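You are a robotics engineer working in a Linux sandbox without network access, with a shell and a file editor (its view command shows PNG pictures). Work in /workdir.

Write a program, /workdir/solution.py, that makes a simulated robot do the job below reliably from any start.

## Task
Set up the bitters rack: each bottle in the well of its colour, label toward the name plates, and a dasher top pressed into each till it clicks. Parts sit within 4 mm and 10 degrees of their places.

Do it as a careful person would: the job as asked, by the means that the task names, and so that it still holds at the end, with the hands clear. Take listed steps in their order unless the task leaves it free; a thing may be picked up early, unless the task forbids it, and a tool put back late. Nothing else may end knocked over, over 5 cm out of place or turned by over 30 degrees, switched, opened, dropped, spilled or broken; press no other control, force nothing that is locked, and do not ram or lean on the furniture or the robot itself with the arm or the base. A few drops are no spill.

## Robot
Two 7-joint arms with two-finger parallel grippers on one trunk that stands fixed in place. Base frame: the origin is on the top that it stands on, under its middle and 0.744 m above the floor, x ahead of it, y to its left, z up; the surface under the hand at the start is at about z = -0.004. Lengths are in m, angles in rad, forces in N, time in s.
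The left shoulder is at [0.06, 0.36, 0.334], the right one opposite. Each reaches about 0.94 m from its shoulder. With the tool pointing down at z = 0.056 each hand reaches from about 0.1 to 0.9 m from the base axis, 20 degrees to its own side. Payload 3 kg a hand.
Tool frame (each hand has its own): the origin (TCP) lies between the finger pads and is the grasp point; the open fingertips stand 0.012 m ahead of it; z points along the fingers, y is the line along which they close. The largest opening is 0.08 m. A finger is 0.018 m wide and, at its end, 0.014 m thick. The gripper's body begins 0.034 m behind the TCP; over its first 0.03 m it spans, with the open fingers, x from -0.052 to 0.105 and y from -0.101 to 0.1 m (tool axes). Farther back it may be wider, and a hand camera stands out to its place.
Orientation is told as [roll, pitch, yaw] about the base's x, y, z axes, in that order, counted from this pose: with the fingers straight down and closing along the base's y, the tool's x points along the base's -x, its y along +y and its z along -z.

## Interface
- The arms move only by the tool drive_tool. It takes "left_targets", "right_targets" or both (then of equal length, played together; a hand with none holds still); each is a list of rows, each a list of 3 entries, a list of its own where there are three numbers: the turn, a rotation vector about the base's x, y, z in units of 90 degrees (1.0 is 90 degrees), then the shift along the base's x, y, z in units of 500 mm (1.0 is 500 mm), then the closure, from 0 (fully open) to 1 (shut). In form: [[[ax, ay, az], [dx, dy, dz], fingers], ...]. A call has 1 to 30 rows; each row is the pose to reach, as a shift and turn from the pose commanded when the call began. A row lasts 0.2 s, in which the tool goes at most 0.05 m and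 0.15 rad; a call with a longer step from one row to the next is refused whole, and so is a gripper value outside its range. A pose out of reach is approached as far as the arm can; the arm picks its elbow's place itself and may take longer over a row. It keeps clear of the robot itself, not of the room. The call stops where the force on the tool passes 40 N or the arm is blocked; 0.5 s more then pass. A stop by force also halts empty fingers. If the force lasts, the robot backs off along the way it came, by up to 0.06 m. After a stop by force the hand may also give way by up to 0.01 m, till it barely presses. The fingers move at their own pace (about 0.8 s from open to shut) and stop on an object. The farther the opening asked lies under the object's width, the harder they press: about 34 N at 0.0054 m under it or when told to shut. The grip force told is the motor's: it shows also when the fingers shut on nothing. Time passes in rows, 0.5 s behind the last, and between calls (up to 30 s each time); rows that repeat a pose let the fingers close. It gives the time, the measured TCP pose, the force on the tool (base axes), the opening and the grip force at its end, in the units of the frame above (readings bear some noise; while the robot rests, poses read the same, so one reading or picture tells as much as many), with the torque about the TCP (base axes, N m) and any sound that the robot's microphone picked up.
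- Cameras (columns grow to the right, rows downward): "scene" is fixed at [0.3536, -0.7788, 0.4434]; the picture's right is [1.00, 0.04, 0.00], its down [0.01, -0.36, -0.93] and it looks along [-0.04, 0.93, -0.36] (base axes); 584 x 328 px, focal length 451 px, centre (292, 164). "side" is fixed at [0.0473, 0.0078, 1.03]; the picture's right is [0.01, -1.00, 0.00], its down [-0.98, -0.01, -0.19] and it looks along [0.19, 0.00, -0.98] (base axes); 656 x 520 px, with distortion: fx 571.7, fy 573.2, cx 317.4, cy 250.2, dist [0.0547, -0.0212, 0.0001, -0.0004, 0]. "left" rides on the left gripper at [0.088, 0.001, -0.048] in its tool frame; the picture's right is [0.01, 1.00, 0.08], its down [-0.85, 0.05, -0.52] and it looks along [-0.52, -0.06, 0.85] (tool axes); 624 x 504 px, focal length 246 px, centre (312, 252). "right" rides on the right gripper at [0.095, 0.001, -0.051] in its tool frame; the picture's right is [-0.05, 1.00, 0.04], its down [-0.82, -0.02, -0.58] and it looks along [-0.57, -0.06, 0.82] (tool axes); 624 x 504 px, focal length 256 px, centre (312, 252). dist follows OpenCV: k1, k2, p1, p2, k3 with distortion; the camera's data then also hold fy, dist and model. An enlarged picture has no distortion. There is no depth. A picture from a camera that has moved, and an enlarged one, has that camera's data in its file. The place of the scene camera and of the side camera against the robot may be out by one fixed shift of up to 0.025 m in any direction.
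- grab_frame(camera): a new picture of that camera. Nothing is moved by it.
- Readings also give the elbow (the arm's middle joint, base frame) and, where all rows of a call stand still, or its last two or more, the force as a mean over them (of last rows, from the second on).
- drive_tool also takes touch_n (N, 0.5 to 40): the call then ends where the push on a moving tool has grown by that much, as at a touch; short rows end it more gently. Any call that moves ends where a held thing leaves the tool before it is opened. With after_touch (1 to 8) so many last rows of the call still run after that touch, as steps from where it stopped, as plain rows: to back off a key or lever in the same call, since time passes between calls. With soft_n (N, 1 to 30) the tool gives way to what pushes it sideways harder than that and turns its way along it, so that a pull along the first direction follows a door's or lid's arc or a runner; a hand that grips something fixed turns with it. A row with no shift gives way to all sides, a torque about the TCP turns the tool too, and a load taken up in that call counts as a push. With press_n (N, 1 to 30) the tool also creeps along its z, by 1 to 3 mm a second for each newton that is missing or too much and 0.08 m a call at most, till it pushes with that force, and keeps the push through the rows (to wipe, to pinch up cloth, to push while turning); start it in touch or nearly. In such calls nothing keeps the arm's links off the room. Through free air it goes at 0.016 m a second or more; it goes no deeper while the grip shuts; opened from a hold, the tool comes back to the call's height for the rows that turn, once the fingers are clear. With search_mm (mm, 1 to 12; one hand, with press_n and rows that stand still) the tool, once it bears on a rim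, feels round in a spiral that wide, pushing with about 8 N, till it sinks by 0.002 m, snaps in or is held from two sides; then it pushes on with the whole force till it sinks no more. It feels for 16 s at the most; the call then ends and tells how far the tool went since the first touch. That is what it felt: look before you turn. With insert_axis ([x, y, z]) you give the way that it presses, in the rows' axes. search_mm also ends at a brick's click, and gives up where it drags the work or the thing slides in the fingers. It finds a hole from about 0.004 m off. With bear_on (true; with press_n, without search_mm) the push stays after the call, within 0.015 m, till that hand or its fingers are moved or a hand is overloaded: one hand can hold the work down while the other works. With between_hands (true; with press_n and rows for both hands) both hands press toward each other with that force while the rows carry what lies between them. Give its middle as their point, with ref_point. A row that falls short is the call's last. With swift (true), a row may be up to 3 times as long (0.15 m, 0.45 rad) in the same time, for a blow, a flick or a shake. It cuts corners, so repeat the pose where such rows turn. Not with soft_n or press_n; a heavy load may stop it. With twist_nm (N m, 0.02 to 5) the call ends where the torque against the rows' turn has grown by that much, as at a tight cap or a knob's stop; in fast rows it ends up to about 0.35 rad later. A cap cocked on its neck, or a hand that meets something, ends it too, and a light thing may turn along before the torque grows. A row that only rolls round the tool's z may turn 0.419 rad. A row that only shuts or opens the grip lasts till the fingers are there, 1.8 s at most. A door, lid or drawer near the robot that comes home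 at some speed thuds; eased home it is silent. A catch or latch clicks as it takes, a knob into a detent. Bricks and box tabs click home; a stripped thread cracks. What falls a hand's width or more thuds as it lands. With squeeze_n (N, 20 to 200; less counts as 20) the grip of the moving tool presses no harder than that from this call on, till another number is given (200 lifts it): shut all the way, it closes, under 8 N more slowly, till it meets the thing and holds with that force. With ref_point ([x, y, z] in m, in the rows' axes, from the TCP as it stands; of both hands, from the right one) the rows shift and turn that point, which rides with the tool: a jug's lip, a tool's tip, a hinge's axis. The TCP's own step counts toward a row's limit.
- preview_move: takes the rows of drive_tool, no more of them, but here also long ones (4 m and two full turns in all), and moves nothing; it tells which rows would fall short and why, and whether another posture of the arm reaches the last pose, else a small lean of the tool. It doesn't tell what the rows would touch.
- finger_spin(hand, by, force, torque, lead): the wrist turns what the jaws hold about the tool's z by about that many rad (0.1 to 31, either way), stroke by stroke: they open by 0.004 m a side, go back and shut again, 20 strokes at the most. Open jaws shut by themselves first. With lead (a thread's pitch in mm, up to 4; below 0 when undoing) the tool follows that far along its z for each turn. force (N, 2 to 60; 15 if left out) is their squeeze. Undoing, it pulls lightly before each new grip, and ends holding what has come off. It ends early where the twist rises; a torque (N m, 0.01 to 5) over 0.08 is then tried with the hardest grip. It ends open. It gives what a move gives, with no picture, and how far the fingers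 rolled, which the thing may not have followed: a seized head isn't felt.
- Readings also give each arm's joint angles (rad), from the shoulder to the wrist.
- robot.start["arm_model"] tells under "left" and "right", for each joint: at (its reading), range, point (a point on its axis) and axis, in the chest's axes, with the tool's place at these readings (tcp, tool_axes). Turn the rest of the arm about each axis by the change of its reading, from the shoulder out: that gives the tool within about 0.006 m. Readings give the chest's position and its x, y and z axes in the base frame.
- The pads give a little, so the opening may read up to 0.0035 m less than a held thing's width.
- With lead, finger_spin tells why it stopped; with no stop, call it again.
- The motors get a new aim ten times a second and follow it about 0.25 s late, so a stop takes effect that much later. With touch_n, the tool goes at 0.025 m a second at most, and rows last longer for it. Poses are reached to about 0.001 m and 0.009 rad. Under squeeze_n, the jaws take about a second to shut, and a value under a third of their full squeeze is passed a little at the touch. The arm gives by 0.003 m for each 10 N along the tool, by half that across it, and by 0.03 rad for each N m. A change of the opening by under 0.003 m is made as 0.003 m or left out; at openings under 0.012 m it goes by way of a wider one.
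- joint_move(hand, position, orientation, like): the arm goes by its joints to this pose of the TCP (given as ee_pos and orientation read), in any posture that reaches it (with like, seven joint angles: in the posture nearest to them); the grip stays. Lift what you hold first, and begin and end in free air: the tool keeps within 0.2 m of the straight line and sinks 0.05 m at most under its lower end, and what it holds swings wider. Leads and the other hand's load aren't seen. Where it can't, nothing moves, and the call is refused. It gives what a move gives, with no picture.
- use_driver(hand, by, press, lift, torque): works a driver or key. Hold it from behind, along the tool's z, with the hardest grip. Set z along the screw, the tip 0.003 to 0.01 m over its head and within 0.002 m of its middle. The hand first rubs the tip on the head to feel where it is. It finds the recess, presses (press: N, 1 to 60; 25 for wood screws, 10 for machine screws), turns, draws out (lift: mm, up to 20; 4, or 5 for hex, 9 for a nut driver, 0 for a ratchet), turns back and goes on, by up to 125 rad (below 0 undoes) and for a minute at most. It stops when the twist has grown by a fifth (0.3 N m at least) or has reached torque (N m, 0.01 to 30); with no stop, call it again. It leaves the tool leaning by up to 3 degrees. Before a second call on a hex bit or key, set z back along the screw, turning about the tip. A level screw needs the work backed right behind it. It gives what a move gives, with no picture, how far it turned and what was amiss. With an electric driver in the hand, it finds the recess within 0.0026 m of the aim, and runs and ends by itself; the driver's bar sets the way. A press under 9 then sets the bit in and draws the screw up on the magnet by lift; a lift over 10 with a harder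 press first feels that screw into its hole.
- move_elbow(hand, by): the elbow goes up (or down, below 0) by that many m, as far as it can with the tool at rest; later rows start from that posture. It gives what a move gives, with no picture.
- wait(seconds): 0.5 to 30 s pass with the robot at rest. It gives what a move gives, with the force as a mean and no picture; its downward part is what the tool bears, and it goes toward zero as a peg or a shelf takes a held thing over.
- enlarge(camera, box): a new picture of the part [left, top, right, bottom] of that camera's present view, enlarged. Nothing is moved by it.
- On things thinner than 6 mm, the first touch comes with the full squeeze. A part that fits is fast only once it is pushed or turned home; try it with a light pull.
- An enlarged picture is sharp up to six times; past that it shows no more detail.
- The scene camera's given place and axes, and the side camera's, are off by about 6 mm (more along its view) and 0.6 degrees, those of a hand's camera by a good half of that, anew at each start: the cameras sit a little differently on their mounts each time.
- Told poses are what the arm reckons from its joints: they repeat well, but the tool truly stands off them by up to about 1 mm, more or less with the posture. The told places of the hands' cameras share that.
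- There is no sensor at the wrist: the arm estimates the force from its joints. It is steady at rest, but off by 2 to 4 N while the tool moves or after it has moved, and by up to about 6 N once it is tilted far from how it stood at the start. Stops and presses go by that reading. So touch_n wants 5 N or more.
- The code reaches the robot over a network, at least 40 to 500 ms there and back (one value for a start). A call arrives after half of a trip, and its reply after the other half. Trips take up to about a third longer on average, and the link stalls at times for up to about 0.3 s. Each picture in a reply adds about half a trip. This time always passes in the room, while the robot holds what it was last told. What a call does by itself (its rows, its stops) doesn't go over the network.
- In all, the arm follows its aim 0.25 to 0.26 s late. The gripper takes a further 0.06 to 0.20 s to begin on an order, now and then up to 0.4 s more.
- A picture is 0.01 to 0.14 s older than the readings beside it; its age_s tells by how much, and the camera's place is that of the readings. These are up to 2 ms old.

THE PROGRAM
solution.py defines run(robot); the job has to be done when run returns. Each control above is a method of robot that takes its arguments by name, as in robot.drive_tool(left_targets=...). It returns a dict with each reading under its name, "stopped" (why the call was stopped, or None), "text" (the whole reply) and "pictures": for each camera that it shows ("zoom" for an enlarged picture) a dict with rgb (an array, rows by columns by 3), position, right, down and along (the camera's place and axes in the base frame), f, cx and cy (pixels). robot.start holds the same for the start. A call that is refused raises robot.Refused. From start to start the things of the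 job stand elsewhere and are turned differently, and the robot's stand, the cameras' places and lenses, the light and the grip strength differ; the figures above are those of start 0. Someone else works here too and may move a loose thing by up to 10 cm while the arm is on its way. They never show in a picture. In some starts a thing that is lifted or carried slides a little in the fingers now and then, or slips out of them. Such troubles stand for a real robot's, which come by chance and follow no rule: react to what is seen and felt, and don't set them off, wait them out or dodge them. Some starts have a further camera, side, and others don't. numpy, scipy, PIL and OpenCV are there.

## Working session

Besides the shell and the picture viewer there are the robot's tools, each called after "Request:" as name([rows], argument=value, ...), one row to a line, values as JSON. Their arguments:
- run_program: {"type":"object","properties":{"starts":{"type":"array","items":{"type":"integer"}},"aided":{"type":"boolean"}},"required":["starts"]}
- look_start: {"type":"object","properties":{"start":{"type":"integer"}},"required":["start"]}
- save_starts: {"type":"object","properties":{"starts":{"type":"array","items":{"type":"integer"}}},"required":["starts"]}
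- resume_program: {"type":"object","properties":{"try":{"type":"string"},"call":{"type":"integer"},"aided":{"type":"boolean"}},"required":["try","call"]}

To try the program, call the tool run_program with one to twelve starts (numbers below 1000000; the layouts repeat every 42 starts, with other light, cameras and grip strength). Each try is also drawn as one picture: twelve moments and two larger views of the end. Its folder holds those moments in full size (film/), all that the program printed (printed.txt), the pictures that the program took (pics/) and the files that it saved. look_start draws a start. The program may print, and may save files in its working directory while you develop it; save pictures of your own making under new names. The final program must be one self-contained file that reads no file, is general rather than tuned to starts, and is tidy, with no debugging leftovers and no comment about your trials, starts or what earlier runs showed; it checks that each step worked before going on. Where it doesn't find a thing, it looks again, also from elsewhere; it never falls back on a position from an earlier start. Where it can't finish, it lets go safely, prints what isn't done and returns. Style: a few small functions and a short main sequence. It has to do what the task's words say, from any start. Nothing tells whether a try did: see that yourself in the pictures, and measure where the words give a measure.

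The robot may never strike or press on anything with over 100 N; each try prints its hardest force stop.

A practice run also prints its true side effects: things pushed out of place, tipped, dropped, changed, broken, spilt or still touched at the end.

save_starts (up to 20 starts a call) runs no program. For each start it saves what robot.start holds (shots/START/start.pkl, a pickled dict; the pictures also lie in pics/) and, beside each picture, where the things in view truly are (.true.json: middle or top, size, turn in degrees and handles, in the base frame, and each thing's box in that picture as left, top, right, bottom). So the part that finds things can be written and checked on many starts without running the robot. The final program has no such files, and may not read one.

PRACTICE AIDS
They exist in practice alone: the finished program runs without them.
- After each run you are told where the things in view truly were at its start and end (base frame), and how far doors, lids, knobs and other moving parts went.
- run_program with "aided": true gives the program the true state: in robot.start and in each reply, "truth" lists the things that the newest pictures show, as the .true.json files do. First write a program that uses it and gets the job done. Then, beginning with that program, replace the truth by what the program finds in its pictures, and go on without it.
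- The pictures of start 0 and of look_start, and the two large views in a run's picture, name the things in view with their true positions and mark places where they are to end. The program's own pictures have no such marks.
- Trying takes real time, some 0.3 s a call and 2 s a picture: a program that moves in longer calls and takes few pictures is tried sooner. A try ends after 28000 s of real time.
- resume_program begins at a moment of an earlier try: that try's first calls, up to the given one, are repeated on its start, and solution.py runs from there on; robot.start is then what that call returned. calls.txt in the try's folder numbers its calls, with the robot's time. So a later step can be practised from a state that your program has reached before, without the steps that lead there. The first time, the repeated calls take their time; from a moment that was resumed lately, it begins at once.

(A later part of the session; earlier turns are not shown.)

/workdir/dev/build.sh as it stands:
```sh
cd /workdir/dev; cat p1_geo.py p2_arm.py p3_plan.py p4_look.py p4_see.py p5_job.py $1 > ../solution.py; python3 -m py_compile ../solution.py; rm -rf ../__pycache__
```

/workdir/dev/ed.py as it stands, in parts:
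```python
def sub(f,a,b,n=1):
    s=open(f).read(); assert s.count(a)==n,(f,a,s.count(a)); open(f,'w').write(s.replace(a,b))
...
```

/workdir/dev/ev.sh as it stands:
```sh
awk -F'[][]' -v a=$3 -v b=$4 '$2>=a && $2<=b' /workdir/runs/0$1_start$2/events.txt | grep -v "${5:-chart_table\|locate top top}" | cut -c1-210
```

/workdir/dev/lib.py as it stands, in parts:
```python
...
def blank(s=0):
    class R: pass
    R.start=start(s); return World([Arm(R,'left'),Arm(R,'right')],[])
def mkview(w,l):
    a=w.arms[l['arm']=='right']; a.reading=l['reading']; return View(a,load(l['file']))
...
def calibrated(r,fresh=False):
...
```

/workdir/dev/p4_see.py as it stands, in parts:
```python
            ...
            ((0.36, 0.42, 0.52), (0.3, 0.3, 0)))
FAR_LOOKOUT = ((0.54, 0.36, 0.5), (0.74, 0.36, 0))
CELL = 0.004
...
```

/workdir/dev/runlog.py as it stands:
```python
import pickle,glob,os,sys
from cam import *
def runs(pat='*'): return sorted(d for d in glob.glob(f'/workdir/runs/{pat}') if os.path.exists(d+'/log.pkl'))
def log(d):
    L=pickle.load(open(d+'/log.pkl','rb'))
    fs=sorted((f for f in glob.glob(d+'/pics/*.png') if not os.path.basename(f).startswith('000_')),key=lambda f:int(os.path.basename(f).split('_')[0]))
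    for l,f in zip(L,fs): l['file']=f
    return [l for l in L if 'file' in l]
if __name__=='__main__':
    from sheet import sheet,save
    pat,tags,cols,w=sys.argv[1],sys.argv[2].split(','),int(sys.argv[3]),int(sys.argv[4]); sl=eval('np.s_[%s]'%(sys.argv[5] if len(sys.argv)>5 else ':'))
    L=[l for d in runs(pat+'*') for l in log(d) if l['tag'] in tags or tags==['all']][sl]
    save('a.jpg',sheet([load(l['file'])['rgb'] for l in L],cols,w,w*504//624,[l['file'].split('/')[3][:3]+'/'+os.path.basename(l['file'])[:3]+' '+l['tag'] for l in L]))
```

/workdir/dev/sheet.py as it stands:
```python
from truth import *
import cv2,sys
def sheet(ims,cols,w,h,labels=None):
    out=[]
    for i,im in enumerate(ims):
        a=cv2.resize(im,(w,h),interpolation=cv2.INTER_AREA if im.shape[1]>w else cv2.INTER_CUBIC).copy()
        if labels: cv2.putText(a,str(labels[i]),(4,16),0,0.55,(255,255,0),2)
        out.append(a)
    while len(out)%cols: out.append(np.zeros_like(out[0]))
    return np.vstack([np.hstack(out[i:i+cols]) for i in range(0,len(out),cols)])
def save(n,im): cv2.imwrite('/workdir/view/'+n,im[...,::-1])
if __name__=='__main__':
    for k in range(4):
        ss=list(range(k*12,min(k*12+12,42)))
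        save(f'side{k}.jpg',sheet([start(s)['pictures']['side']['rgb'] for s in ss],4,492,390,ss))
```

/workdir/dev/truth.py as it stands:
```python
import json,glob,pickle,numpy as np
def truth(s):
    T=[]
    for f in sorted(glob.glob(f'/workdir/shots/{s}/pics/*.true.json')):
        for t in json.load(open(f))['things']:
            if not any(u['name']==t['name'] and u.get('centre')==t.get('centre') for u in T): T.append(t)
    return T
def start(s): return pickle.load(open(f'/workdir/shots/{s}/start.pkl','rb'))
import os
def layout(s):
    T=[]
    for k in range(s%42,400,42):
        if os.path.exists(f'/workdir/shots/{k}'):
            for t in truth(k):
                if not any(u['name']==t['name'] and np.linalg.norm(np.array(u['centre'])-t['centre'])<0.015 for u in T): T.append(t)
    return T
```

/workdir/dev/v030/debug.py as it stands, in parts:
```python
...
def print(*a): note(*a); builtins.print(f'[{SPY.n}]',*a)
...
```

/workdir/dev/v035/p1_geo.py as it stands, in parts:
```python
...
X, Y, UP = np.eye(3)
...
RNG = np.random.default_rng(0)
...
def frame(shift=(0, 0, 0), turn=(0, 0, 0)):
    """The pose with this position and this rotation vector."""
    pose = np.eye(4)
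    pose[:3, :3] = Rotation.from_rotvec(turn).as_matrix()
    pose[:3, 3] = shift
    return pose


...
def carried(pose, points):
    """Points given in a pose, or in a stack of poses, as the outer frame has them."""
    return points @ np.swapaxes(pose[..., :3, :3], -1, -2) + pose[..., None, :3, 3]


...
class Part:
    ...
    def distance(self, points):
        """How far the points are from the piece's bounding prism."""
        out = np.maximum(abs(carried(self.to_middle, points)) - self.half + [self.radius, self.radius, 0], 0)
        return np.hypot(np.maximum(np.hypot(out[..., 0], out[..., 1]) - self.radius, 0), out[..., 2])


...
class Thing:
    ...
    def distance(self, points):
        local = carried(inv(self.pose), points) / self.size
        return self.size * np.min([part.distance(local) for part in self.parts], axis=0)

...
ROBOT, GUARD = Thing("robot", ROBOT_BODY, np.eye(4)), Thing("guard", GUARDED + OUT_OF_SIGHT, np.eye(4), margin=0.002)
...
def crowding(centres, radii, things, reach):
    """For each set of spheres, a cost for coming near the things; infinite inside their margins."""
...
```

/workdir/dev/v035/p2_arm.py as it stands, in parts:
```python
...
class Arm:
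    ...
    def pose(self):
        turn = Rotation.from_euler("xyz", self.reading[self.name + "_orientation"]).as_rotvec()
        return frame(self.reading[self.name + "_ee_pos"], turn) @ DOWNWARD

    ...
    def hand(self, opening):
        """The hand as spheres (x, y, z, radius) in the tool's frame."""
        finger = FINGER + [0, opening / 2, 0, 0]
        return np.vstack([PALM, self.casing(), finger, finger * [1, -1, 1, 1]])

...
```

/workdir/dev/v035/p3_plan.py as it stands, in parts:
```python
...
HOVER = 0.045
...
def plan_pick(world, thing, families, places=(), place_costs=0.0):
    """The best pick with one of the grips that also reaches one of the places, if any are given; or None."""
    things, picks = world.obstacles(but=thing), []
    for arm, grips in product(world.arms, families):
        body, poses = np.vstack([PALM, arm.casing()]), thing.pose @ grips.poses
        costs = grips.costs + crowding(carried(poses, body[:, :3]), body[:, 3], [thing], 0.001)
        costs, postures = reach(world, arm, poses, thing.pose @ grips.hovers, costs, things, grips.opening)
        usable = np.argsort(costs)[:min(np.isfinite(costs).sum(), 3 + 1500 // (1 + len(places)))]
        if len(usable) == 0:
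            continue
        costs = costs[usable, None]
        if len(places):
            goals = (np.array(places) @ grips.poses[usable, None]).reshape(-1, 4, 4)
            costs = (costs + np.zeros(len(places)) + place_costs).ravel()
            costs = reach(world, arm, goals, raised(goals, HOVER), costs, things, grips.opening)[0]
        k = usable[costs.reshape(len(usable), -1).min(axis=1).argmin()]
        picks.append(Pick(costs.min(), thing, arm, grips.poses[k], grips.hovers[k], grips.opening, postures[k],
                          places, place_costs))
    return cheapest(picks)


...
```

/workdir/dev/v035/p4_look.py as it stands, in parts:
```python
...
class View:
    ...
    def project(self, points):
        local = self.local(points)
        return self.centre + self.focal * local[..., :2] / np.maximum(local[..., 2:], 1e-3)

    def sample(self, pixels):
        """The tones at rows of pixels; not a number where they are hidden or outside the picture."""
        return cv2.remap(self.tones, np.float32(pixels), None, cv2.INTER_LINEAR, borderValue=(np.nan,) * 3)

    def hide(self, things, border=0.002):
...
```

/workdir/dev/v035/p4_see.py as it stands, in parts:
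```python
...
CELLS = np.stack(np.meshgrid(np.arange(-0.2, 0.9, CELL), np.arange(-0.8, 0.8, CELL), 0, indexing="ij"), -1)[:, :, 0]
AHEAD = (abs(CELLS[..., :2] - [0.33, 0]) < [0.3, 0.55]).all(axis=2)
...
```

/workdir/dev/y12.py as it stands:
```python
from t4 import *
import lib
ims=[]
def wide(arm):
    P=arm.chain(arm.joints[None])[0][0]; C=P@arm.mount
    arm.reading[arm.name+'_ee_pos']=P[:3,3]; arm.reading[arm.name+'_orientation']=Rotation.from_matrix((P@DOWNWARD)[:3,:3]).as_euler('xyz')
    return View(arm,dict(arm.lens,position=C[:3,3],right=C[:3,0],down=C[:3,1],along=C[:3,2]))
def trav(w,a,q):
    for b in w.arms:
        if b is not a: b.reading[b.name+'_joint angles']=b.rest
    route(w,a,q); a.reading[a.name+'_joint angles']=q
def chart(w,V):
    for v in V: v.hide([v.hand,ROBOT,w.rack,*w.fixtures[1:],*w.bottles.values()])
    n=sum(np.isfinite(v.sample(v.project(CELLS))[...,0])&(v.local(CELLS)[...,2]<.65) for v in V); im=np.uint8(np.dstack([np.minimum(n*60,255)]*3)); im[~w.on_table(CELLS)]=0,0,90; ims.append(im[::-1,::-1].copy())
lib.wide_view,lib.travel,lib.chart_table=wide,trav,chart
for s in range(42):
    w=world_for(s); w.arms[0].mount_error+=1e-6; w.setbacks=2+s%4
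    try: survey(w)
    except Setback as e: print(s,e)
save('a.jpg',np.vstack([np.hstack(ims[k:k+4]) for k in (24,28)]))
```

View /workdir/view/a.jpg

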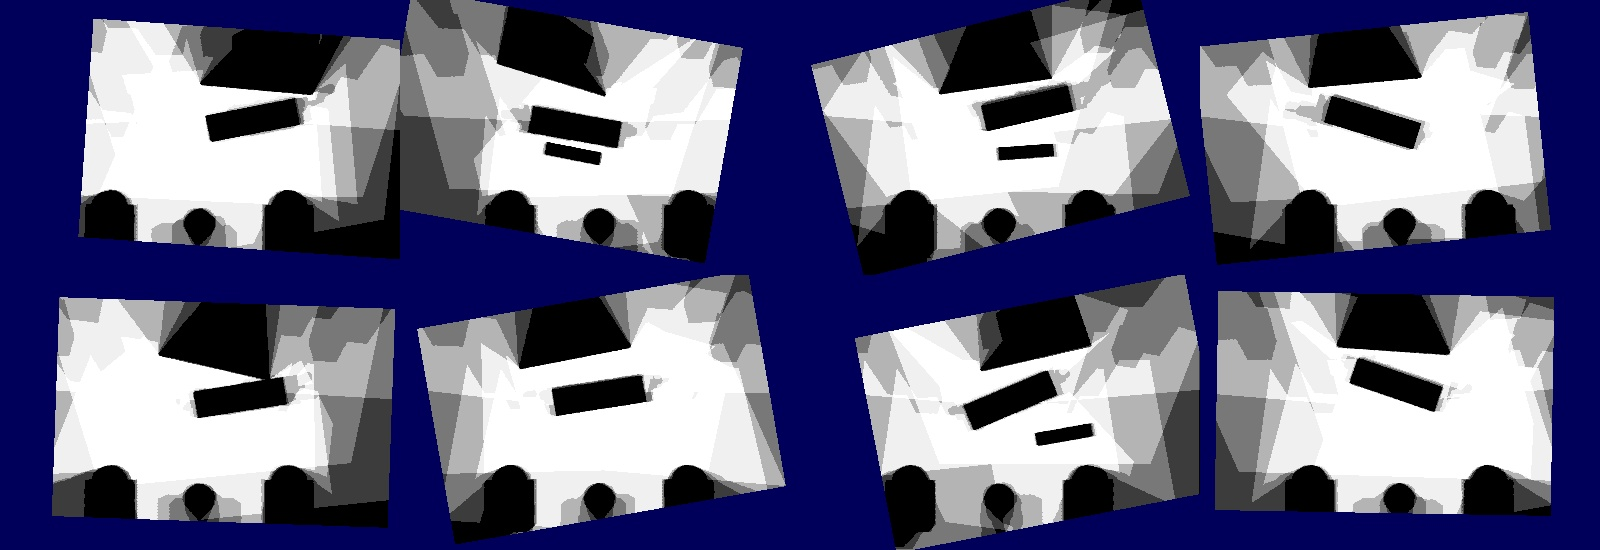

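```bash
cd /workdir/dev && cat > y13.py <<'EOF'
from lib import *
import re
for r in runs('02[4-9]*')+runs('03[0145]*'):
    s=int(r.split('start')[1])
    if s%42 not in (23,24,12,8,21,13,33) or not os.path.exists(r+'/events.txt'): continue
    E=open(r+'/events.txt').read(); w=blank()
    for l in log(r):
        if l['tag']=='re_top' and l['fits'] and GUARD.distance(l['guess'][None,:3,3])[0]<.055:
            a=w.arms[l['arm']=='right']; a.reading=l['reading']; _,P0,P1,_=l['fits'][0]; G=P1@inv(P0)@a.pose@frame(UP*HOVER); h=a.hand(a.width); C=carried(G,h[:,:3]); d=GUARD.distance(C)-h[:,3]; k=d.argmin()
            m=re.search(r'\[%d\] ! .*'%(l['call']+2),E)
            print(r[-12:],s%42,a.name[0],'w%.0f'%(a.width*1000),'z',G[:3,2],'gap %.1f'%(d[k]*1000),h[k]*1000,'z%.0f'%(C[k,2]*1000),m[0][-40:] if m else '')
EOF
OMP_NUM_THREADS=1 timeout 570 python3 y13.py
```

```text
024_start108 24 r w32 z [-0.31  0.25 -0.92] gap 3.3 [-41.   0. -58.  16.] z81 
/024_start92 8 l w32 z [-0.03 -0.42 -0.91] gap 8.5 [-41.   0. -58.  16.] z86 
/024_start97 13 r w32 z [-0.33  0.15 -0.93] gap 10.6 [-41.   0. -58.  16.] z87 
/027_start96 12 l w33 z [-0.41 -0.19 -0.89] gap 19.2 [-41.   0. -58.  16.] z83 
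028_start107 23 l w49 z [-0.15 -0.43 -0.89] gap 3.5 [-41.   0. -58.  16.] z85 
028_start117 33 l w49 z [-0.25 -0.34 -0.91] gap 10.6 [-41.   0. -58.  16.] z83 
029_start117 33 l w49 z [-0.25 -0.34 -0.91] gap 9.7 [-41.   0. -58.  16.] z83 
034_start134 8 l w32 z [-0.04 -0.42 -0.91] gap 8.1 [-41.   0. -58.  16.] z85 
034_start138 12 l w33 z [-0.41 -0.2  -0.89] gap 20.2 [-41.   0. -58.  16.] z85 
034_start139 13 r w32 z [-0.32  0.15 -0.93] gap 14.9 [-41.   0. -58.  16.] z86 
034_start139 13 r w32 z [-0.33  0.14 -0.93] gap 14.4 [-41.   0. -58.  16.] z86 
035_start149 23 l w49 z [-0.26 -0.37 -0.89] gap 3.9 [-41.   0. -58.  16.] z86 's body; short by 0.006 m and 0.0 rad)"}
035_start149 23 l w49 z [-0.26 -0.37 -0.89] gap 4.5 [-41.   0. -58.  16.] z85 's body; short by 0.005 m and 0.0 rad)"}
035_start149 23 l w49 z [-0.26 -0.38 -0.89] gap 4.1 [-41.   0. -58.  16.] z86 's body; short by 0.006 m and 0.0 rad)"}
035_start149 23 l w49 z [-0.26 -0.37 -0.89] gap 6.4 [-41.   0. -58.  16.] z85 
035_start150 24 r w32 z [-0.27  0.3  -0.92] gap 3.2 [-41.   0. -58.  16.] z82 
```

```bash
cd /workdir/dev && python3 - <<'EOF'
from ed import *
sub('p3_plan.py','''        costs = grips.costs + crowding(carried(poses, body[:, :3]), body[:, 3], [thing], 0.001)
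''','''        variety = RNG.uniform(0, 2 * max(world.setbacks - 1, 0), len(poses))
        costs = grips.costs + variety + crowding(carried(poses, body[:, :3]), body[:, 3], [thing], 0.001)
''')
EOF
sh build.sh debug.py && OMP_NUM_THREADS=1 timeout 500 python3 mock.py 2>&1 | tail -2; OMP_NUM_THREADS=1 python3 t8.py t 1; mkdir -p v036 && cp p[1-5]_*.py v036/
```

```text
Not done: the lavender bottle is not in its well.
Not done: the lavender bottle has no top clicked in.
1:r c13 t10 o0 r1 | 11:l c12 t38 o0 r1 | 21:r c15 t10 o0 r2 | 31:r c13 t45 o0 r2 | 41:l c13 t45 o0 r1
```

Request:
run_program(starts=[151,149], aided=true)

```text
start 151: the program ran to its end; ended at 1050 s after 565 calls; force stops 0; side effects: none; picture: runs/036_start151/film.png
truly, at the start (base frame, m): bitters rack middle [0.39, 0.097, 0.015], turned -100.0 degrees; orange bitters bottle middle [0.381, 0.359, 0.047], turned -45.0 degrees; celery bitters bottle middle [0.281, -0.227, 0.047], turned 112.0 degrees; cherry bitters bottle middle [0.531, 0.351, 0.047], turned 158.0 degrees; lemon bitters bottle middle [0.377, -0.157, 0.047], turned 126.0 degrees; lavender bitters bottle middle [0.406, 0.442, 0.047], turned 108.0 degrees; dasher top middle [0.16, -0.058, 0.006], turned 172.0 degrees; dasher top middle [0.23, 0.292, 0.006], turned -76.0 degrees; dasher top middle [0.515, 0.159, 0.006], turned -102.0 degrees; dasher top middle [0.531, 0.263, 0.006], turned -93.0 degrees; dasher top middle [0.294, 0.283, 0.006], turned -144.0 degrees; leaflet middle [0.678, 0.164, 0.134], turned -107.0 degrees; dasher block middle [0.284, 0.107, 0.004], turned -101.0 degrees
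truly, at the end (base frame, m): bitters rack middle [0.39, 0.097, 0.015], turned -100.0 degrees; orange bitters bottle middle [0.428, 0.23, 0.061], turned -100.0 degrees; celery bitters bottle middle [0.417, 0.164, 0.061], turned -101.0 degrees; cherry bitters bottle middle [0.403, 0.095, 0.061], turned -101.0 degrees; lemon bitters bottle middle [0.391, 0.026, 0.061], turned -102.0 degrees; lavender bitters bottle middle [0.379, -0.041, 0.061], turned -101.0 degrees; dasher top middle [0.391, 0.026, 0.12], turned -77.0 degrees; dasher top middle [0.417, 0.164, 0.12], turned 39.0 degrees; dasher top middle [0.403, 0.095, 0.12], turned -111.0 degrees; dasher top middle [0.428, 0.23, 0.12], turned 59.0 degrees; dasher top middle [0.379, -0.041, 0.12], turned -80.0 degrees
[158] Setback: the cherry bottle left the fingers.
[565] real 881 cpu 235

start 149: the program ran to its end; ended at 1071 s after 586 calls; force stops 0; side effects: none; picture: runs/036_start149/film.png
truly, at the start (base frame, m): bitters rack middle [0.368, -0.049, 0.017], turned -94.0 degrees; orange bitters bottle middle [0.383, -0.344, 0.049], turned 58.0 degrees; celery bitters bottle middle [0.346, 0.362, 0.049], turned 152.0 degrees; cherry bitters bottle middle [0.167, 0.193, 0.049], turned -101.0 degrees; lemon bitters bottle middle [0.269, 0.226, 0.049], turned -151.0 degrees; lavender bitters bottle middle [0.061, -0.116, 0.049], turned -25.0 degrees; dasher top middle [0.136, 0.042, 0.008], turned -149.0 degrees; dasher top middle [0.098, -0.242, 0.008], turned -37.0 degrees; dasher top middle [0.456, 0.039, 0.008], turned -55.0 degrees; dasher top middle [0.236, -0.335, 0.008], turned -95.0 degrees; dasher top middle [0.279, -0.083, 0.008], turned -33.0 degrees; leaflet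 middle [0.645, -0.023, 0.135], turned -98.0 degrees; dasher block middle [0.216, -0.115, 0.019], turned -98.0 degrees
truly, at the end (base frame, m): bitters rack middle [0.368, -0.049, 0.017], turned -94.0 degrees; orange bitters bottle middle [0.391, 0.088, 0.063], turned -95.0 degrees; celery bitters bottle middle [0.387, 0.019, 0.063], turned -93.0 degrees; cherry bitters bottle middle [0.381, -0.05, 0.063], turned -94.0 degrees; lemon bitters bottle middle [0.376, -0.119, 0.063], turned -95.0 degrees; lavender bitters bottle middle [0.371, -0.187, 0.063], turned -94.0 degrees; dasher top middle [0.391, 0.088, 0.122], turned 19.0 degrees; dasher top middle [0.371, -0.187, 0.122], turned -16.0 degrees; dasher top middle [0.381, -0.05, 0.122], turned -28.0 degrees; dasher top middle [0.376, -0.119, 0.122], turned -53.0 degrees; dasher top middle [0.387, 0.019, 0.122], turned 9.0 degrees
[426] Setback: the fingers did not get round the top.
[459] Setback: the fingers did not get round the top.
[585] real 855 cpu 217
```

```bash
cd /workdir/dev && sh ev.sh 36 149 426 510 zzz | cut -c1-150; cat > y14.py <<'EOF'
from lib import *
w,L=calibrated('/workdir/runs/036_start149'); S=[l for l in L if l['tag']=='survey' and l['call']>459]
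for l in S:
    v=mkview(w,l); v.hide([v.hand,ROBOT]); p=v.project(CELLS[AHEAD][::7]); c,r=np.int32(p[np.isfinite(v.sample(p[None])[0,:,0])]).T; print(l['call'],len(c),np.median(v.rgb[r,c],axis=0))
save('a.jpg',sheet([mkview(w,l).rgb for l in S[3::4]],2,500,404,['l','r']))
EOF
python3 y14.py
```

```text
[426] Setback: the fingers did not get round the top.
[446] chart_table [6.2, 12.3, 2.8, 7.5, 3.7, 0.3] tops 1
[448] locate top top 0.75 [1.5 1.5 0. ] [  0.    0.  -36.8]
[448] plan top [ 0.097 -0.242  0.008] left [ 0.66  0.74  0.67  2.25 -0.47  0.04 -0.61]
[455] locate re_top top 0.80 [-0.1 -0.5  0. ] [0.  0.  1.8]
[457] ! drive_tool left  {'left hand out of reach, approached as far as the arm can': "row 10 (row 10: the arm would meet the robot's body; short by 0
[459] Setback: the fingers did not get round the top.
[481] chart_table [6.2, 13.9, 3.4, 7.7, 5.5, 0.2] tops 1
[483] locate top top 0.73 [ 1.3 -2.2  0. ] [ -0.   0. -37.]
[483] plan top [ 0.097 -0.242  0.008] left [ 0.31  1.05  0.98  2.14 -1.66  0.39  0.52]
[490] locate re_top top 0.73 [ 0.3 -0.   0. ] [-0.  -0.   1.9]
[494] fetch top l c28.7 w24.7 tilt 27
466 2993 [ 93. 105. 116.]
468 4471 [ 83.  95. 105.]
470 4679 [ 87. 100. 110.]
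472 1007 [77. 89. 99.]
475 4135 [81. 87. 95.]
477 4571 [77. 83. 92.]
479 5181 [ 87.  93. 102.]
481 1326 [79. 87. 97.]
```

View /workdir/view/a.jpg

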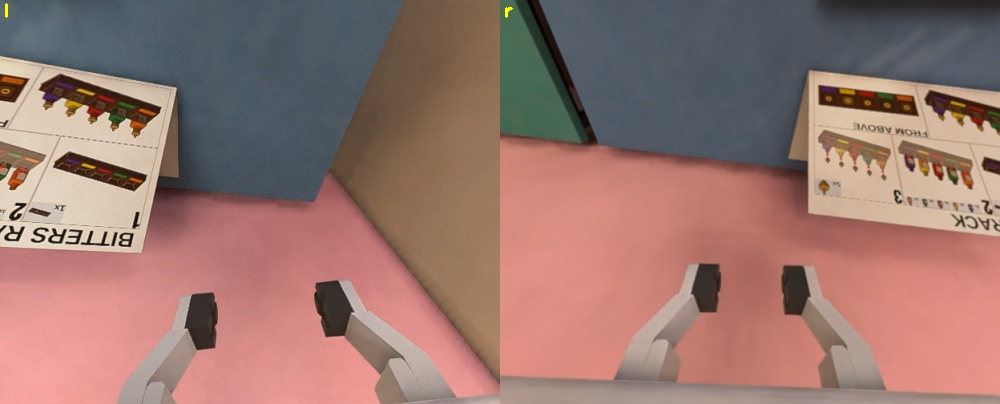

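```bash
cd /workdir/dev && python3 - <<'EOF'
from ed import *
sub('p4_see.py','(0.74, 0.36, 0))','(0.65, 0.36, 0))')
EOF
OMP_NUM_THREADS=1 timeout 300 python3 y12.py; sh build.sh && OMP_NUM_THREADS=1 timeout 250 python3 mock.py 2>&1 | tail -2; awk 'length>120' ../solution.py; python3 -m pyflakes ../solution.py 2>&1 | head; python3 - <<'EOF'
import ast,re
s=open('/workdir/solution.py').read(); t=ast.parse(s)
names={n.name for n in ast.walk(t) if isinstance(n,(ast.FunctionDef,ast.ClassDef))}|{n.id for n in ast.walk(t) if isinstance(n,ast.Name) and isinstance(n.ctx,ast.Store)}|{n.attr for n in ast.walk(t) if isinstance(n,ast.Attribute) and isinstance(n.ctx,ast.Store)}
print('unused',[n for n in names if len(re.findall(r'\b'+n+r'\b',s))<2])
print(len(s.split('\n')),re.findall(r'truth|open\(|pickle|print\(',s),sorted((n.end_lineno-n.lineno+1,n.name) for n in ast.walk(t) if isinstance(n,ast.FunctionDef))[-4:],'\n\n\n\n' in s)
EOF
mkdir -p v037 && cp p[1-5]_*.py v037/ && cp ../solution.py v037/
```

```text
13 no posture of the arm reaches there
Not done: the lavender bottle is not in its well.
Not done: the lavender bottle has no top clicked in.
python3.13: No module named pyflakes
unused ['run']
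1594 ['print(', 'print(', 'print('] [(20, 'plan_pick'), (21, 'press_top'), (21, 'reach'), (22, 'set_top')] False
```

Request:
run_program(starts=[198,199,200,201,202,203,204,205,206,207,208,209])

```text
start 198: the program ran to its end; ended at 1234 s after 715 calls; force stops 0; side effects: none; picture: runs/037_start198/film.png
truly, at the start (base frame, m): bitters rack middle [0.396, -0.043, 0.013], turned -67.0 degrees; orange bitters bottle middle [0.173, -0.062, 0.046], turned -150.0 degrees; celery bitters bottle middle [0.335, 0.255, 0.046], turned -160.0 degrees; cherry bitters bottle middle [0.169, -0.5, 0.046], turned -171.0 degrees; lemon bitters bottle middle [0.15, -0.196, 0.046], turned -67.0 degrees; lavender bitters bottle middle [0.403, -0.312, 0.046], turned 42.0 degrees; dasher top middle [0.23, -0.104, 0.005], turned -154.0 degrees; dasher top middle [0.257, 0.019, 0.005], turned -72.0 degrees; dasher top middle [0.348, -0.562, 0.005], turned -131.0 degrees; dasher top middle [0.404, -0.516, 0.005], turned -100.0 degrees; dasher top middle [0.357, -0.385, 0.005], turned 61.0 degrees; leaflet middle [0.666, -0.123, 0.121], turned -77.0 degrees; dasher block middle [0.26, -0.257, 0.002], turned -80.0 degrees
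truly, at the end (base frame, m): bitters rack middle [0.396, -0.043, 0.013], turned -67.0 degrees; orange bitters bottle middle [0.354, 0.091, 0.06], turned -67.0 degrees; celery bitters bottle middle [0.383, 0.026, 0.06], turned -67.0 degrees; cherry bitters bottle middle [0.408, -0.039, 0.06], turned -67.0 degrees; lemon bitters bottle middle [0.436, -0.102, 0.06], turned -67.0 degrees; lavender bitters bottle middle [0.463, -0.167, 0.06], turned -69.0 degrees; dasher top middle [0.354, 0.091, 0.12], turned 122.0 degrees; dasher top middle [0.436, -0.102, 0.12], turned -70.0 degrees; dasher top middle [0.408, -0.039, 0.12], turned 2.0 degrees; dasher top middle [0.383, 0.026, 0.12], turned 129.0 degrees; dasher top middle [0.463, -0.167, 0.12], turned -59.0 degrees
Setback: the top has to be gripped anew.
Setback: the top has to be gripped anew.
Setback: no posture of the arm reaches there.
Setback: the top left the fingers.
Setback: the top left the fingers.
Setback: no posture of the arm reaches there.
Setback: the top is not where it was.

start 199: the program ran to its end; ended at 986 s after 504 calls; force stops 0; side effects: none; picture: runs/037_start199/film.png
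truly, at the start (base frame, m): bitters rack middle [0.458, 0.013, 0.012], turned -109.0 degrees; orange bitters bottle middle [0.328, 0.4, 0.044], turned -62.0 degrees; celery bitters bottle middle [0.394, 0.215, 0.044], turned 26.0 degrees; cherry bitters bottle middle [0.304, -0.322, 0.044], turned -112.0 degrees; lemon bitters bottle middle [0.343, 0.267, 0.044], turned -154.0 degrees; lavender bitters bottle middle [0.369, -0.264, 0.044], turned 147.0 degrees; dasher top middle [0.508, 0.242, 0.003], turned 18.0 degrees; dasher top middle [0.185, 0.006, 0.003], turned -148.0 degrees; dasher top middle [0.309, -0.215, 0.003], turned -121.0 degrees; dasher top middle [0.182, -0.05, 0.003], turned -143.0 degrees; dasher top middle [0.108, -0.051, 0.003], turned 83.0 degrees; leaflet middle [0.701, 0.018, 0.119], turned -94.0 degrees
truly, at the end (base frame, m): bitters rack middle [0.458, 0.013, 0.012], turned -109.0 degrees; orange bitters bottle middle [0.516, 0.139, 0.057], turned -110.0 degrees; celery bitters bottle middle [0.493, 0.074, 0.057], turned -110.0 degrees; cherry bitters bottle middle [0.471, 0.008, 0.057], turned -109.0 degrees; lemon bitters bottle middle [0.448, -0.057, 0.057], turned -109.0 degrees; lavender bitters bottle middle [0.426, -0.121, 0.057], turned -109.0 degrees; dasher top middle [0.516, 0.139, 0.116], turned 62.0 degrees; dasher top middle [0.448, -0.057, 0.116], turned 27.0 degrees; dasher top middle [0.426, -0.121, 0.116], turned -49.0 degrees; dasher top middle [0.471, 0.008, 0.116], turned 40.0 degrees; dasher top middle [0.493, 0.074, 0.116], turned 47.0 degrees
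Setback: the top left the fingers.

start 200: the program ran to its end; ended at 1220 s after 563 calls; force stops 0; side effects: none; picture: runs/037_start200/film.png
truly, at the start (base frame, m): bitters rack middle [0.466, 0.044, 0.018], turned -87.0 degrees; orange bitters bottle middle [0.515, -0.241, 0.051], turned 134.0 degrees; celery bitters bottle middle [0.18, 0.014, 0.051], turned 180.0 degrees; cherry bitters bottle middle [0.364, 0.407, 0.051], turned 51.0 degrees; lemon bitters bottle middle [0.306, 0.162, 0.051], turned -91.0 degrees; lavender bitters bottle middle [0.187, -0.08, 0.051], turned 153.0 degrees; dasher top middle [0.142, -0.211, 0.01], turned 87.0 degrees; dasher top middle [0.176, 0.238, 0.01], turned -114.0 degrees; dasher top middle [0.495, -0.159, 0.01], turned 19.0 degrees; dasher top middle [0.359, 0.044, 0.009], turned -16.0 degrees; dasher top middle [0.207, 0.135, 0.01], turned -106.0 degrees; leaflet middle [0.668, 0.099, 0.137], turned -92.0 degrees; dasher block middle [0.285, 0.003, 0.007], turned -74.0 degrees
truly, at the end (base frame, m): bitters rack middle [0.466, 0.044, 0.018], turned -87.0 degrees; orange bitters bottle middle [0.472, 0.183, 0.065], turned -86.0 degrees; celery bitters bottle middle [0.476, 0.113, 0.065], turned -87.0 degrees; cherry bitters bottle middle [0.479, 0.043, 0.065], turned -87.0 degrees; lemon bitters bottle middle [0.483, -0.026, 0.065], turned -87.0 degrees; lavender bitters bottle middle [0.486, -0.096, 0.065], turned -89.0 degrees; dasher top middle [0.486, -0.096, 0.125], turned -57.0 degrees; dasher top middle [0.476, 0.113, 0.125], turned -140.0 degrees; dasher top middle [0.479, 0.043, 0.125], turned -17.0 degrees; dasher top middle [0.483, -0.026, 0.125], turned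 -169.0 degrees; dasher top middle [0.472, 0.183, 0.125], turned 64.0 degrees
Setback: the top left the fingers.
Setback: the celery bottle left the fingers.
Setback: the top left the fingers.

start 201: the program ran to its end; ended at 978 s after 518 calls; force stops 0; side effects: none; picture: runs/037_start201/film.png
truly, at the start (base frame, m): bitters rack middle [0.434, -0.015, 0.015], turned -84.0 degrees; orange bitters bottle middle [0.31, 0.243, 0.048], turned -176.0 degrees; celery bitters bottle middle [0.487, -0.273, 0.048], turned -44.0 degrees; cherry bitters bottle middle [0.249, 0.269, 0.048], turned 111.0 degrees; lemon bitters bottle middle [0.278, 0.369, 0.048], turned -146.0 degrees; lavender bitters bottle middle [0.378, -0.276, 0.048], turned -103.0 degrees; dasher top middle [0.392, 0.206, 0.007], turned -13.0 degrees; dasher top middle [0.306, 0.1, 0.007], turned -27.0 degrees; dasher top middle [0.531, -0.033, 0.007], turned 69.0 degrees; dasher top middle [0.157, -0.259, 0.007], turned -131.0 degrees; dasher top middle [0.172, -0.111, 0.007], turned 24.0 degrees; leaflet middle [0.676, -0.09, 0.122], turned -86.0 degrees
truly, at the end (base frame, m): bitters rack middle [0.434, -0.015, 0.015], turned -84.0 degrees; orange bitters bottle middle [0.433, 0.124, 0.061], turned -82.0 degrees; celery bitters bottle middle [0.439, 0.055, 0.061], turned -83.0 degrees; cherry bitters bottle middle [0.448, -0.014, 0.061], turned -84.0 degrees; lemon bitters bottle middle [0.455, -0.083, 0.061], turned -85.0 degrees; lavender bitters bottle middle [0.462, -0.15, 0.061], turned -83.0 degrees; dasher top middle [0.439, 0.055, 0.121], turned 72.0 degrees; dasher top middle [0.455, -0.083, 0.121], turned -16.0 degrees; dasher top middle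 [0.448, -0.014, 0.121], turned 112.0 degrees; dasher top middle [0.462, -0.15, 0.121], turned -3.0 degrees; dasher top middle [0.433, 0.124, 0.121], turned 57.0 degrees

start 202: the program ran to its end; ended at 1225 s after 645 calls; force stops 0; side effects: none; picture: runs/037_start202/film.png
truly, at the start (base frame, m): bitters rack middle [0.428, -0.036, 0.013], turned 99.0 degrees; orange bitters bottle middle [0.364, 0.304, 0.045], turned 76.0 degrees; celery bitters bottle middle [0.161, -0.022, 0.045], turned -38.0 degrees; cherry bitters bottle middle [0.294, 0.295, 0.045], turned -158.0 degrees; lemon bitters bottle middle [0.043, 0.222, 0.045], turned -90.0 degrees; lavender bitters bottle middle [0.331, -0.4, 0.045], turned -133.0 degrees; dasher top middle [0.346, -0.129, 0.005], turned 103.0 degrees; dasher top middle [0.214, 0.107, 0.005], turned 40.0 degrees; dasher top middle [0.221, 0.261, 0.005], turned 142.0 degrees; dasher top middle [0.165, -0.19, 0.004], turned -21.0 degrees; dasher top middle [0.141, 0.074, 0.005], turned -155.0 degrees; leaflet middle [0.645, 0.049, 0.134], turned -84.0 degrees
truly, at the end (base frame, m): bitters rack middle [0.428, -0.036, 0.013], turned 99.0 degrees; orange bitters bottle middle [0.436, -0.174, 0.058], turned 99.0 degrees; celery bitters bottle middle [0.426, -0.104, 0.058], turned 98.0 degrees; cherry bitters bottle middle [0.416, -0.037, 0.058], turned 98.0 degrees; lemon bitters bottle middle [0.405, 0.029, 0.058], turned 99.0 degrees; lavender bitters bottle middle [0.395, 0.097, 0.058], turned 100.0 degrees; dasher top middle [0.416, -0.037, 0.117], turned -16.0 degrees; dasher top middle [0.405, 0.029, 0.117], turned -56.0 degrees; dasher top middle [0.395, 0.097, 0.117],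 turned 19.0 degrees; dasher top middle [0.426, -0.104, 0.117], turned 97.0 degrees; dasher top middle [0.436, -0.174, 0.117], turned -25.0 degrees
Setback: the top is not where it was.
Setback: the top left the fingers.

start 203: the program ran to its end; ended at 1198 s after 515 calls; force stops 0; side effects: none; picture: runs/037_start203/film.png
truly, at the start (base frame, m): bitters rack middle [0.473, 0.031, 0.014], turned 113.0 degrees; orange bitters bottle middle [0.377, 0.346, 0.048], turned -11.0 degrees; celery bitters bottle middle [0.255, 0.065, 0.048], turned -172.0 degrees; cherry bitters bottle middle [0.189, -0.064, 0.048], turned 54.0 degrees; lemon bitters bottle middle [0.319, -0.295, 0.048], turned 48.0 degrees; lavender bitters bottle middle [0.562, 0.249, 0.048], turned -72.0 degrees; dasher top middle [0.447, -0.262, 0.006], turned 87.0 degrees; dasher top middle [0.315, 0.185, 0.006], turned -180.0 degrees; dasher top middle [0.341, -0.138, 0.006], turned 153.0 degrees; dasher top middle [0.476, -0.32, 0.006], turned 4.0 degrees; dasher top middle [0.351, -0.001, 0.006], turned 46.0 degrees; leaflet middle [0.723, -0.093, 0.119], turned -93.0 degrees; dasher block middle [0.281, -0.101, 0.003], turned 86.0 degrees
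truly, at the end (base frame, m): bitters rack middle [0.473, 0.031, 0.014], turned 113.0 degrees; orange bitters bottle middle [0.515, -0.106, 0.062], turned 113.0 degrees; celery bitters bottle middle [0.489, -0.039, 0.062], turned 113.0 degrees; cherry bitters bottle middle [0.461, 0.025, 0.062], turned 112.0 degrees; lemon bitters bottle middle [0.433, 0.091, 0.062], turned 114.0 degrees; lavender bitters bottle middle [0.406, 0.156, 0.062], turned 114.0 degrees; dasher top middle [0.515, -0.106, 0.123], turned -67.0 degrees; dasher top middle [0.406, 0.156, 0.123], turned 53.0 degrees; dasher top middle [0.433, 0.091, 0.123], turned 33.0 degrees; dasher top middle [0.461, 0.025, 0.123], turned 23.0 degrees; dasher top middle [0.489, -0.039, 0.123], turned 57.0 degrees
Setback: the lemon bottle left the fingers.

start 204: the program ran to its end; ended at 818 s after 465 calls; force stops 0; side effects: none; picture: runs/037_start204/film.png
truly, at the start (base frame, m): bitters rack middle [0.436, 0.225, 0.017], turned 94.0 degrees; orange bitters bottle middle [0.19, 0.533, 0.05], turned 142.0 degrees; celery bitters bottle middle [0.299, -0.094, 0.05], turned -57.0 degrees; cherry bitters bottle middle [0.328, 0.391, 0.05], turned 146.0 degrees; lemon bitters bottle middle [0.299, 0.311, 0.05], turned 168.0 degrees; lavender bitters bottle middle [0.247, -0.128, 0.05], turned 94.0 degrees; dasher top middle [0.487, 0.527, 0.008], turned -52.0 degrees; dasher top middle [0.216, 0.181, 0.008], turned -53.0 degrees; dasher top middle [0.168, 0.067, 0.008], turned 63.0 degrees; dasher top middle [0.385, -0.033, 0.008], turned -146.0 degrees; dasher top middle [0.195, -0.023, 0.008], turned 106.0 degrees; leaflet middle [0.666, 0.135, 0.12], turned -91.0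 degrees; dasher block middle [0.287, 0.156, 0.006], turned -92.0 degrees
truly, at the end (base frame, m): bitters rack middle [0.436, 0.225, 0.017], turned 94.0 degrees; orange bitters bottle middle [0.433, 0.084, 0.063], turned 94.0 degrees; celery bitters bottle middle [0.427, 0.155, 0.063], turned 94.0 degrees; cherry bitters bottle middle [0.422, 0.223, 0.063], turned 93.0 degrees; lemon bitters bottle middle [0.418, 0.293, 0.063], turned 93.0 degrees; lavender bitters bottle middle [0.413, 0.363, 0.063], turned 94.0 degrees; dasher top middle [0.422, 0.223, 0.124], turned 14.0 degrees; dasher top middle [0.413, 0.363, 0.124], turned 74.0 degrees; dasher top middle [0.427, 0.155, 0.124], turned 115.0 degrees; dasher top middle [0.418, 0.293, 0.124], turned -3.0 degrees; dasher top middle [0.433, 0.084, 0.124], turned -91.0 degrees
Setback: the top left the fingers.

start 205: the program ran to its end; ended at 1359 s after 611 calls; force stops 0; side effects: none; picture: runs/037_start205/film.png
truly, at the start (base frame, m): bitters rack middle [0.407, 0.036, 0.011], turned -85.0 degrees; orange bitters bottle middle [0.185, 0.015, 0.044], turned -172.0 degrees; celery bitters bottle middle [0.333, 0.378, 0.044], turned 125.0 degrees; cherry bitters bottle middle [0.322, -0.184, 0.044], turned 178.0 degrees; lemon bitters bottle middle [0.097, -0.082, 0.044], turned 152.0 degrees; lavender bitters bottle middle [0.084, 0.08, 0.044], turned -61.0 degrees; dasher top middle [0.235, 0.114, 0.002], turned 170.0 degrees; dasher top middle [0.41, -0.202, 0.002], turned -175.0 degrees; dasher top middle [0.198, -0.159, 0.002], turned 150.0 degrees; dasher top middle [0.127, -0.008, 0.002], turned -162.0 degrees; dasher top middle [0.306, 0.157, 0.002],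 turned -141.0 degrees; leaflet middle [0.658, 0.009, 0.117], turned -83.0 degrees
truly, at the end (base frame, m): bitters rack middle [0.407, 0.036, 0.011], turned -85.0 degrees; orange bitters bottle middle [0.408, 0.177, 0.057], turned -85.0 degrees; celery bitters bottle middle [0.414, 0.107, 0.057], turned -85.0 degrees; cherry bitters bottle middle [0.421, 0.038, 0.057], turned -84.0 degrees; lemon bitters bottle middle [0.427, -0.032, 0.057], turned -84.0 degrees; lavender bitters bottle middle [0.433, -0.102, 0.057], turned -85.0 degrees; dasher top middle [0.427, -0.032, 0.117], turned -35.0 degrees; dasher top middle [0.433, -0.102, 0.117], turned -116.0 degrees; dasher top middle [0.421, 0.038, 0.117], turned -3.0 degrees; dasher top middle [0.408, 0.177, 0.117], turned 65.0 degrees; dasher top middle [0.414, 0.107, 0.117], turned 45.0 degrees
Setback: the right arm does not keep to its way.

start 206: the program ran to its end; ended at 997 s after 468 calls; force stops 0; side effects: none; picture: runs/037_start206/film.png
truly, at the start (base frame, m): bitters rack middle [0.402, 0.071, 0.017], turned 95.0 degrees; orange bitters bottle middle [0.251, 0.351, 0.051], turned -40.0 degrees; celery bitters bottle middle [0.135, -0.043, 0.051], turned 3.0 degrees; cherry bitters bottle middle [0.361, -0.283, 0.051], turned 12.0 degrees; lemon bitters bottle middle [0.046, 0.147, 0.051], turned 120.0 degrees; lavender bitters bottle middle [0.017, -0.102, 0.051], turned 40.0 degrees; dasher top middle [0.214, 0.263, 0.009], turned -69.0 degrees; dasher top middle [0.121, 0.054, 0.009], turned 132.0 degrees; dasher top middle [0.264, 0.164, 0.009], turned -176.0 degrees; dasher top middle [0.239, 0.09, 0.009], turned 136.0 degrees; dasher top middle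 [0.146, -0.159, 0.009], turned 99.0 degrees; leaflet middle [0.622, 0.038, 0.136], turned -87.0 degrees
truly, at the end (base frame, m): bitters rack middle [0.402, 0.071, 0.017], turned 95.0 degrees; orange bitters bottle middle [0.402, -0.074, 0.065], turned 94.0 degrees; celery bitters bottle middle [0.394, -0.002, 0.065], turned 96.0 degrees; cherry bitters bottle middle [0.388, 0.069, 0.065], turned 95.0 degrees; lemon bitters bottle middle [0.381, 0.14, 0.065], turned 96.0 degrees; lavender bitters bottle middle [0.374, 0.212, 0.065], turned 96.0 degrees; dasher top middle [0.394, -0.002, 0.127], turned -35.0 degrees; dasher top middle [0.381, 0.14, 0.127], turned -22.0 degrees; dasher top middle [0.402, -0.074, 0.127], turned -45.0 degrees; dasher top middle [0.374, 0.212, 0.127], turned 64.0 degrees; dasher top middle [0.388, 0.069, 0.127], turned -33.0 degrees

start 207: the program ran to its end; ended at 1167 s after 566 calls; force stops 0; side effects: none; picture: runs/037_start207/film.png
truly, at the start (base frame, m): bitters rack middle [0.413, 0.109, 0.01], turned 89.0 degrees; orange bitters bottle middle [0.3, 0.215, 0.043], turned -43.0 degrees; celery bitters bottle middle [0.192, 0.236, 0.043], turned -35.0 degrees; cherry bitters bottle middle [0.388, -0.139, 0.043], turned 174.0 degrees; lemon bitters bottle middle [0.294, 0.319, 0.043], turned 25.0 degrees; lavender bitters bottle middle [0.514, -0.139, 0.043], turned -83.0 degrees; dasher top middle [0.203, -0.052, 0.002], turned -49.0 degrees; dasher top middle [0.436, -0.177, 0.002], turned -120.0 degrees; dasher top middle [0.338, -0.228, 0.002], turned -145.0 degrees; dasher top middle [0.207, 0.048, 0.002], turned -47.0 degrees; dasher top middle [0.238, -0.108, 0.002], turned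 -152.0 degrees; leaflet middle [0.698, 0.044, 0.125], turned -89.0 degrees
truly, at the end (base frame, m): bitters rack middle [0.413, 0.11, 0.01], turned 89.0 degrees; orange bitters bottle middle [0.397, -0.031, 0.057], turned 88.0 degrees; celery bitters bottle middle [0.399, 0.04, 0.057], turned 90.0 degrees; cherry bitters bottle middle [0.401, 0.109, 0.057], turned 89.0 degrees; lemon bitters bottle middle [0.402, 0.18, 0.057], turned 89.0 degrees; lavender bitters bottle middle [0.402, 0.25, 0.057], turned 90.0 degrees; dasher top middle [0.402, 0.25, 0.117], turned 59.0 degrees; dasher top middle [0.401, 0.109, 0.117], turned 46.0 degrees; dasher top middle [0.399, 0.04, 0.117], turned 25.0 degrees; dasher top middle [0.397, -0.031, 0.117], turned -42.0 degrees; dasher top middle [0.402, 0.18, 0.117], turned -2.0 degrees
Setback: the lemon bottle left the fingers.
Setback: the top left the fingers.

start 208: the program ran to its end; ended at 841 s after 496 calls; force stops 0; side effects: none; picture: runs/037_start208/film.png
truly, at the start (base frame, m): bitters rack middle [0.511, -0.178, 0.018], turned 115.0 degrees; orange bitters bottle middle [0.368, 0.07, 0.051], turned -48.0 degrees; celery bitters bottle middle [0.335, -0.309, 0.051], turned 20.0 degrees; cherry bitters bottle middle [0.397, -0.181, 0.051], turned -8.0 degrees; lemon bitters bottle middle [0.332, 0.34, 0.051], turned 122.0 degrees; lavender bitters bottle middle [0.343, -0.023, 0.051], turned 73.0 degrees; dasher top middle [0.236, -0.139, 0.009], turned 64.0 degrees; dasher top middle [0.434, 0.152, 0.009], turned 152.0 degrees; dasher top middle [0.198, 0.051, 0.009], turned 8.0 degrees; dasher top middle [0.184, -0.197, 0.009], turned -130.0 degrees; dasher top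 middle [0.433, -0.399, 0.009], turned 19.0 degrees; leaflet middle [0.704, 0.004, 0.137], turned -78.0 degrees; dasher block middle [0.303, -0.141, 0.02], turned -78.0 degrees
truly, at the end (base frame, m): bitters rack middle [0.511, -0.178, 0.018], turned 115.0 degrees; orange bitters bottle middle [0.558, -0.311, 0.064], turned 115.0 degrees; celery bitters bottle middle [0.527, -0.248, 0.064], turned 115.0 degrees; cherry bitters bottle middle [0.499, -0.184, 0.064], turned 115.0 degrees; lemon bitters bottle middle [0.47, -0.121, 0.064], turned 114.0 degrees; lavender bitters bottle middle [0.441, -0.057, 0.064], turned 114.0 degrees; dasher top middle [0.47, -0.121, 0.125], turned 86.0 degrees; dasher top middle [0.558, -0.311, 0.125], turned -65.0 degrees; dasher top middle [0.499, -0.184, 0.125], turned 65.0 degrees; dasher top middle [0.527, -0.248, 0.125], turned 18.0 degrees; dasher top middle [0.441, -0.057, 0.125], turned 92.0 degrees
Setback: the top is not where it was.

start 209: the program ran to its end; ended at 1336 s after 632 calls; force stops 0; side effects: none; picture: runs/037_start209/film.png
truly, at the start (base frame, m): bitters rack middle [0.424, -0.136, 0.017], turned -104.0 degrees; orange bitters bottle middle [0.19, -0.476, 0.05], turned -34.0 degrees; celery bitters bottle middle [0.217, -0.411, 0.05], turned 60.0 degrees; cherry bitters bottle middle [0.395, 0.184, 0.05], turned 75.0 degrees; lemon bitters bottle middle [0.256, 0.257, 0.05], turned -84.0 degrees; lavender bitters bottle middle [0.54, -0.165, 0.05], turned 81.0 degrees; dasher top middle [0.153, 0.091, 0.009], turned -70.0 degrees; dasher top middle [0.559, -0.382, 0.009], turned -166.0 degrees; dasher top middle [0.298, -0.355, 0.009], turned -108.0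 degrees; dasher top middle [0.312, -0.04, 0.009], turned 125.0 degrees; dasher top middle [0.371, -0.427, 0.009], turned 171.0 degrees; leaflet middle [0.718, -0.217, 0.125], turned -92.0 degrees; dasher block middle [0.292, -0.219, 0.006], turned 90.0 degrees
truly, at the end (base frame, m): bitters rack middle [0.424, -0.136, 0.017], turned -104.0 degrees; orange bitters bottle middle [0.47, -0.006, 0.063], turned -103.0 degrees; celery bitters bottle middle [0.454, -0.074, 0.063], turned -103.0 degrees; cherry bitters bottle middle [0.436, -0.139, 0.063], turned -105.0 degrees; lemon bitters bottle middle [0.42, -0.205, 0.063], turned -103.0 degrees; lavender bitters bottle middle [0.404, -0.273, 0.063], turned -105.0 degrees; dasher top middle [0.436, -0.139, 0.122], turned 35.0 degrees; dasher top middle [0.454, -0.074, 0.122], turned -85.0 degrees; dasher top middle [0.42, -0.205, 0.122], turned -23.0 degrees; dasher top middle [0.47, -0.006, 0.122], turned 64.0 degrees; dasher top middle [0.404, -0.273, 0.122], turned -143.0 degrees
Setback: the top left the fingers.
Setback: the top left the fingers.
Setback: no further top is in sight and within reach.
Setback: no further top is in sight and within reach.
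Setback: no further top is in sight and within reach.
```

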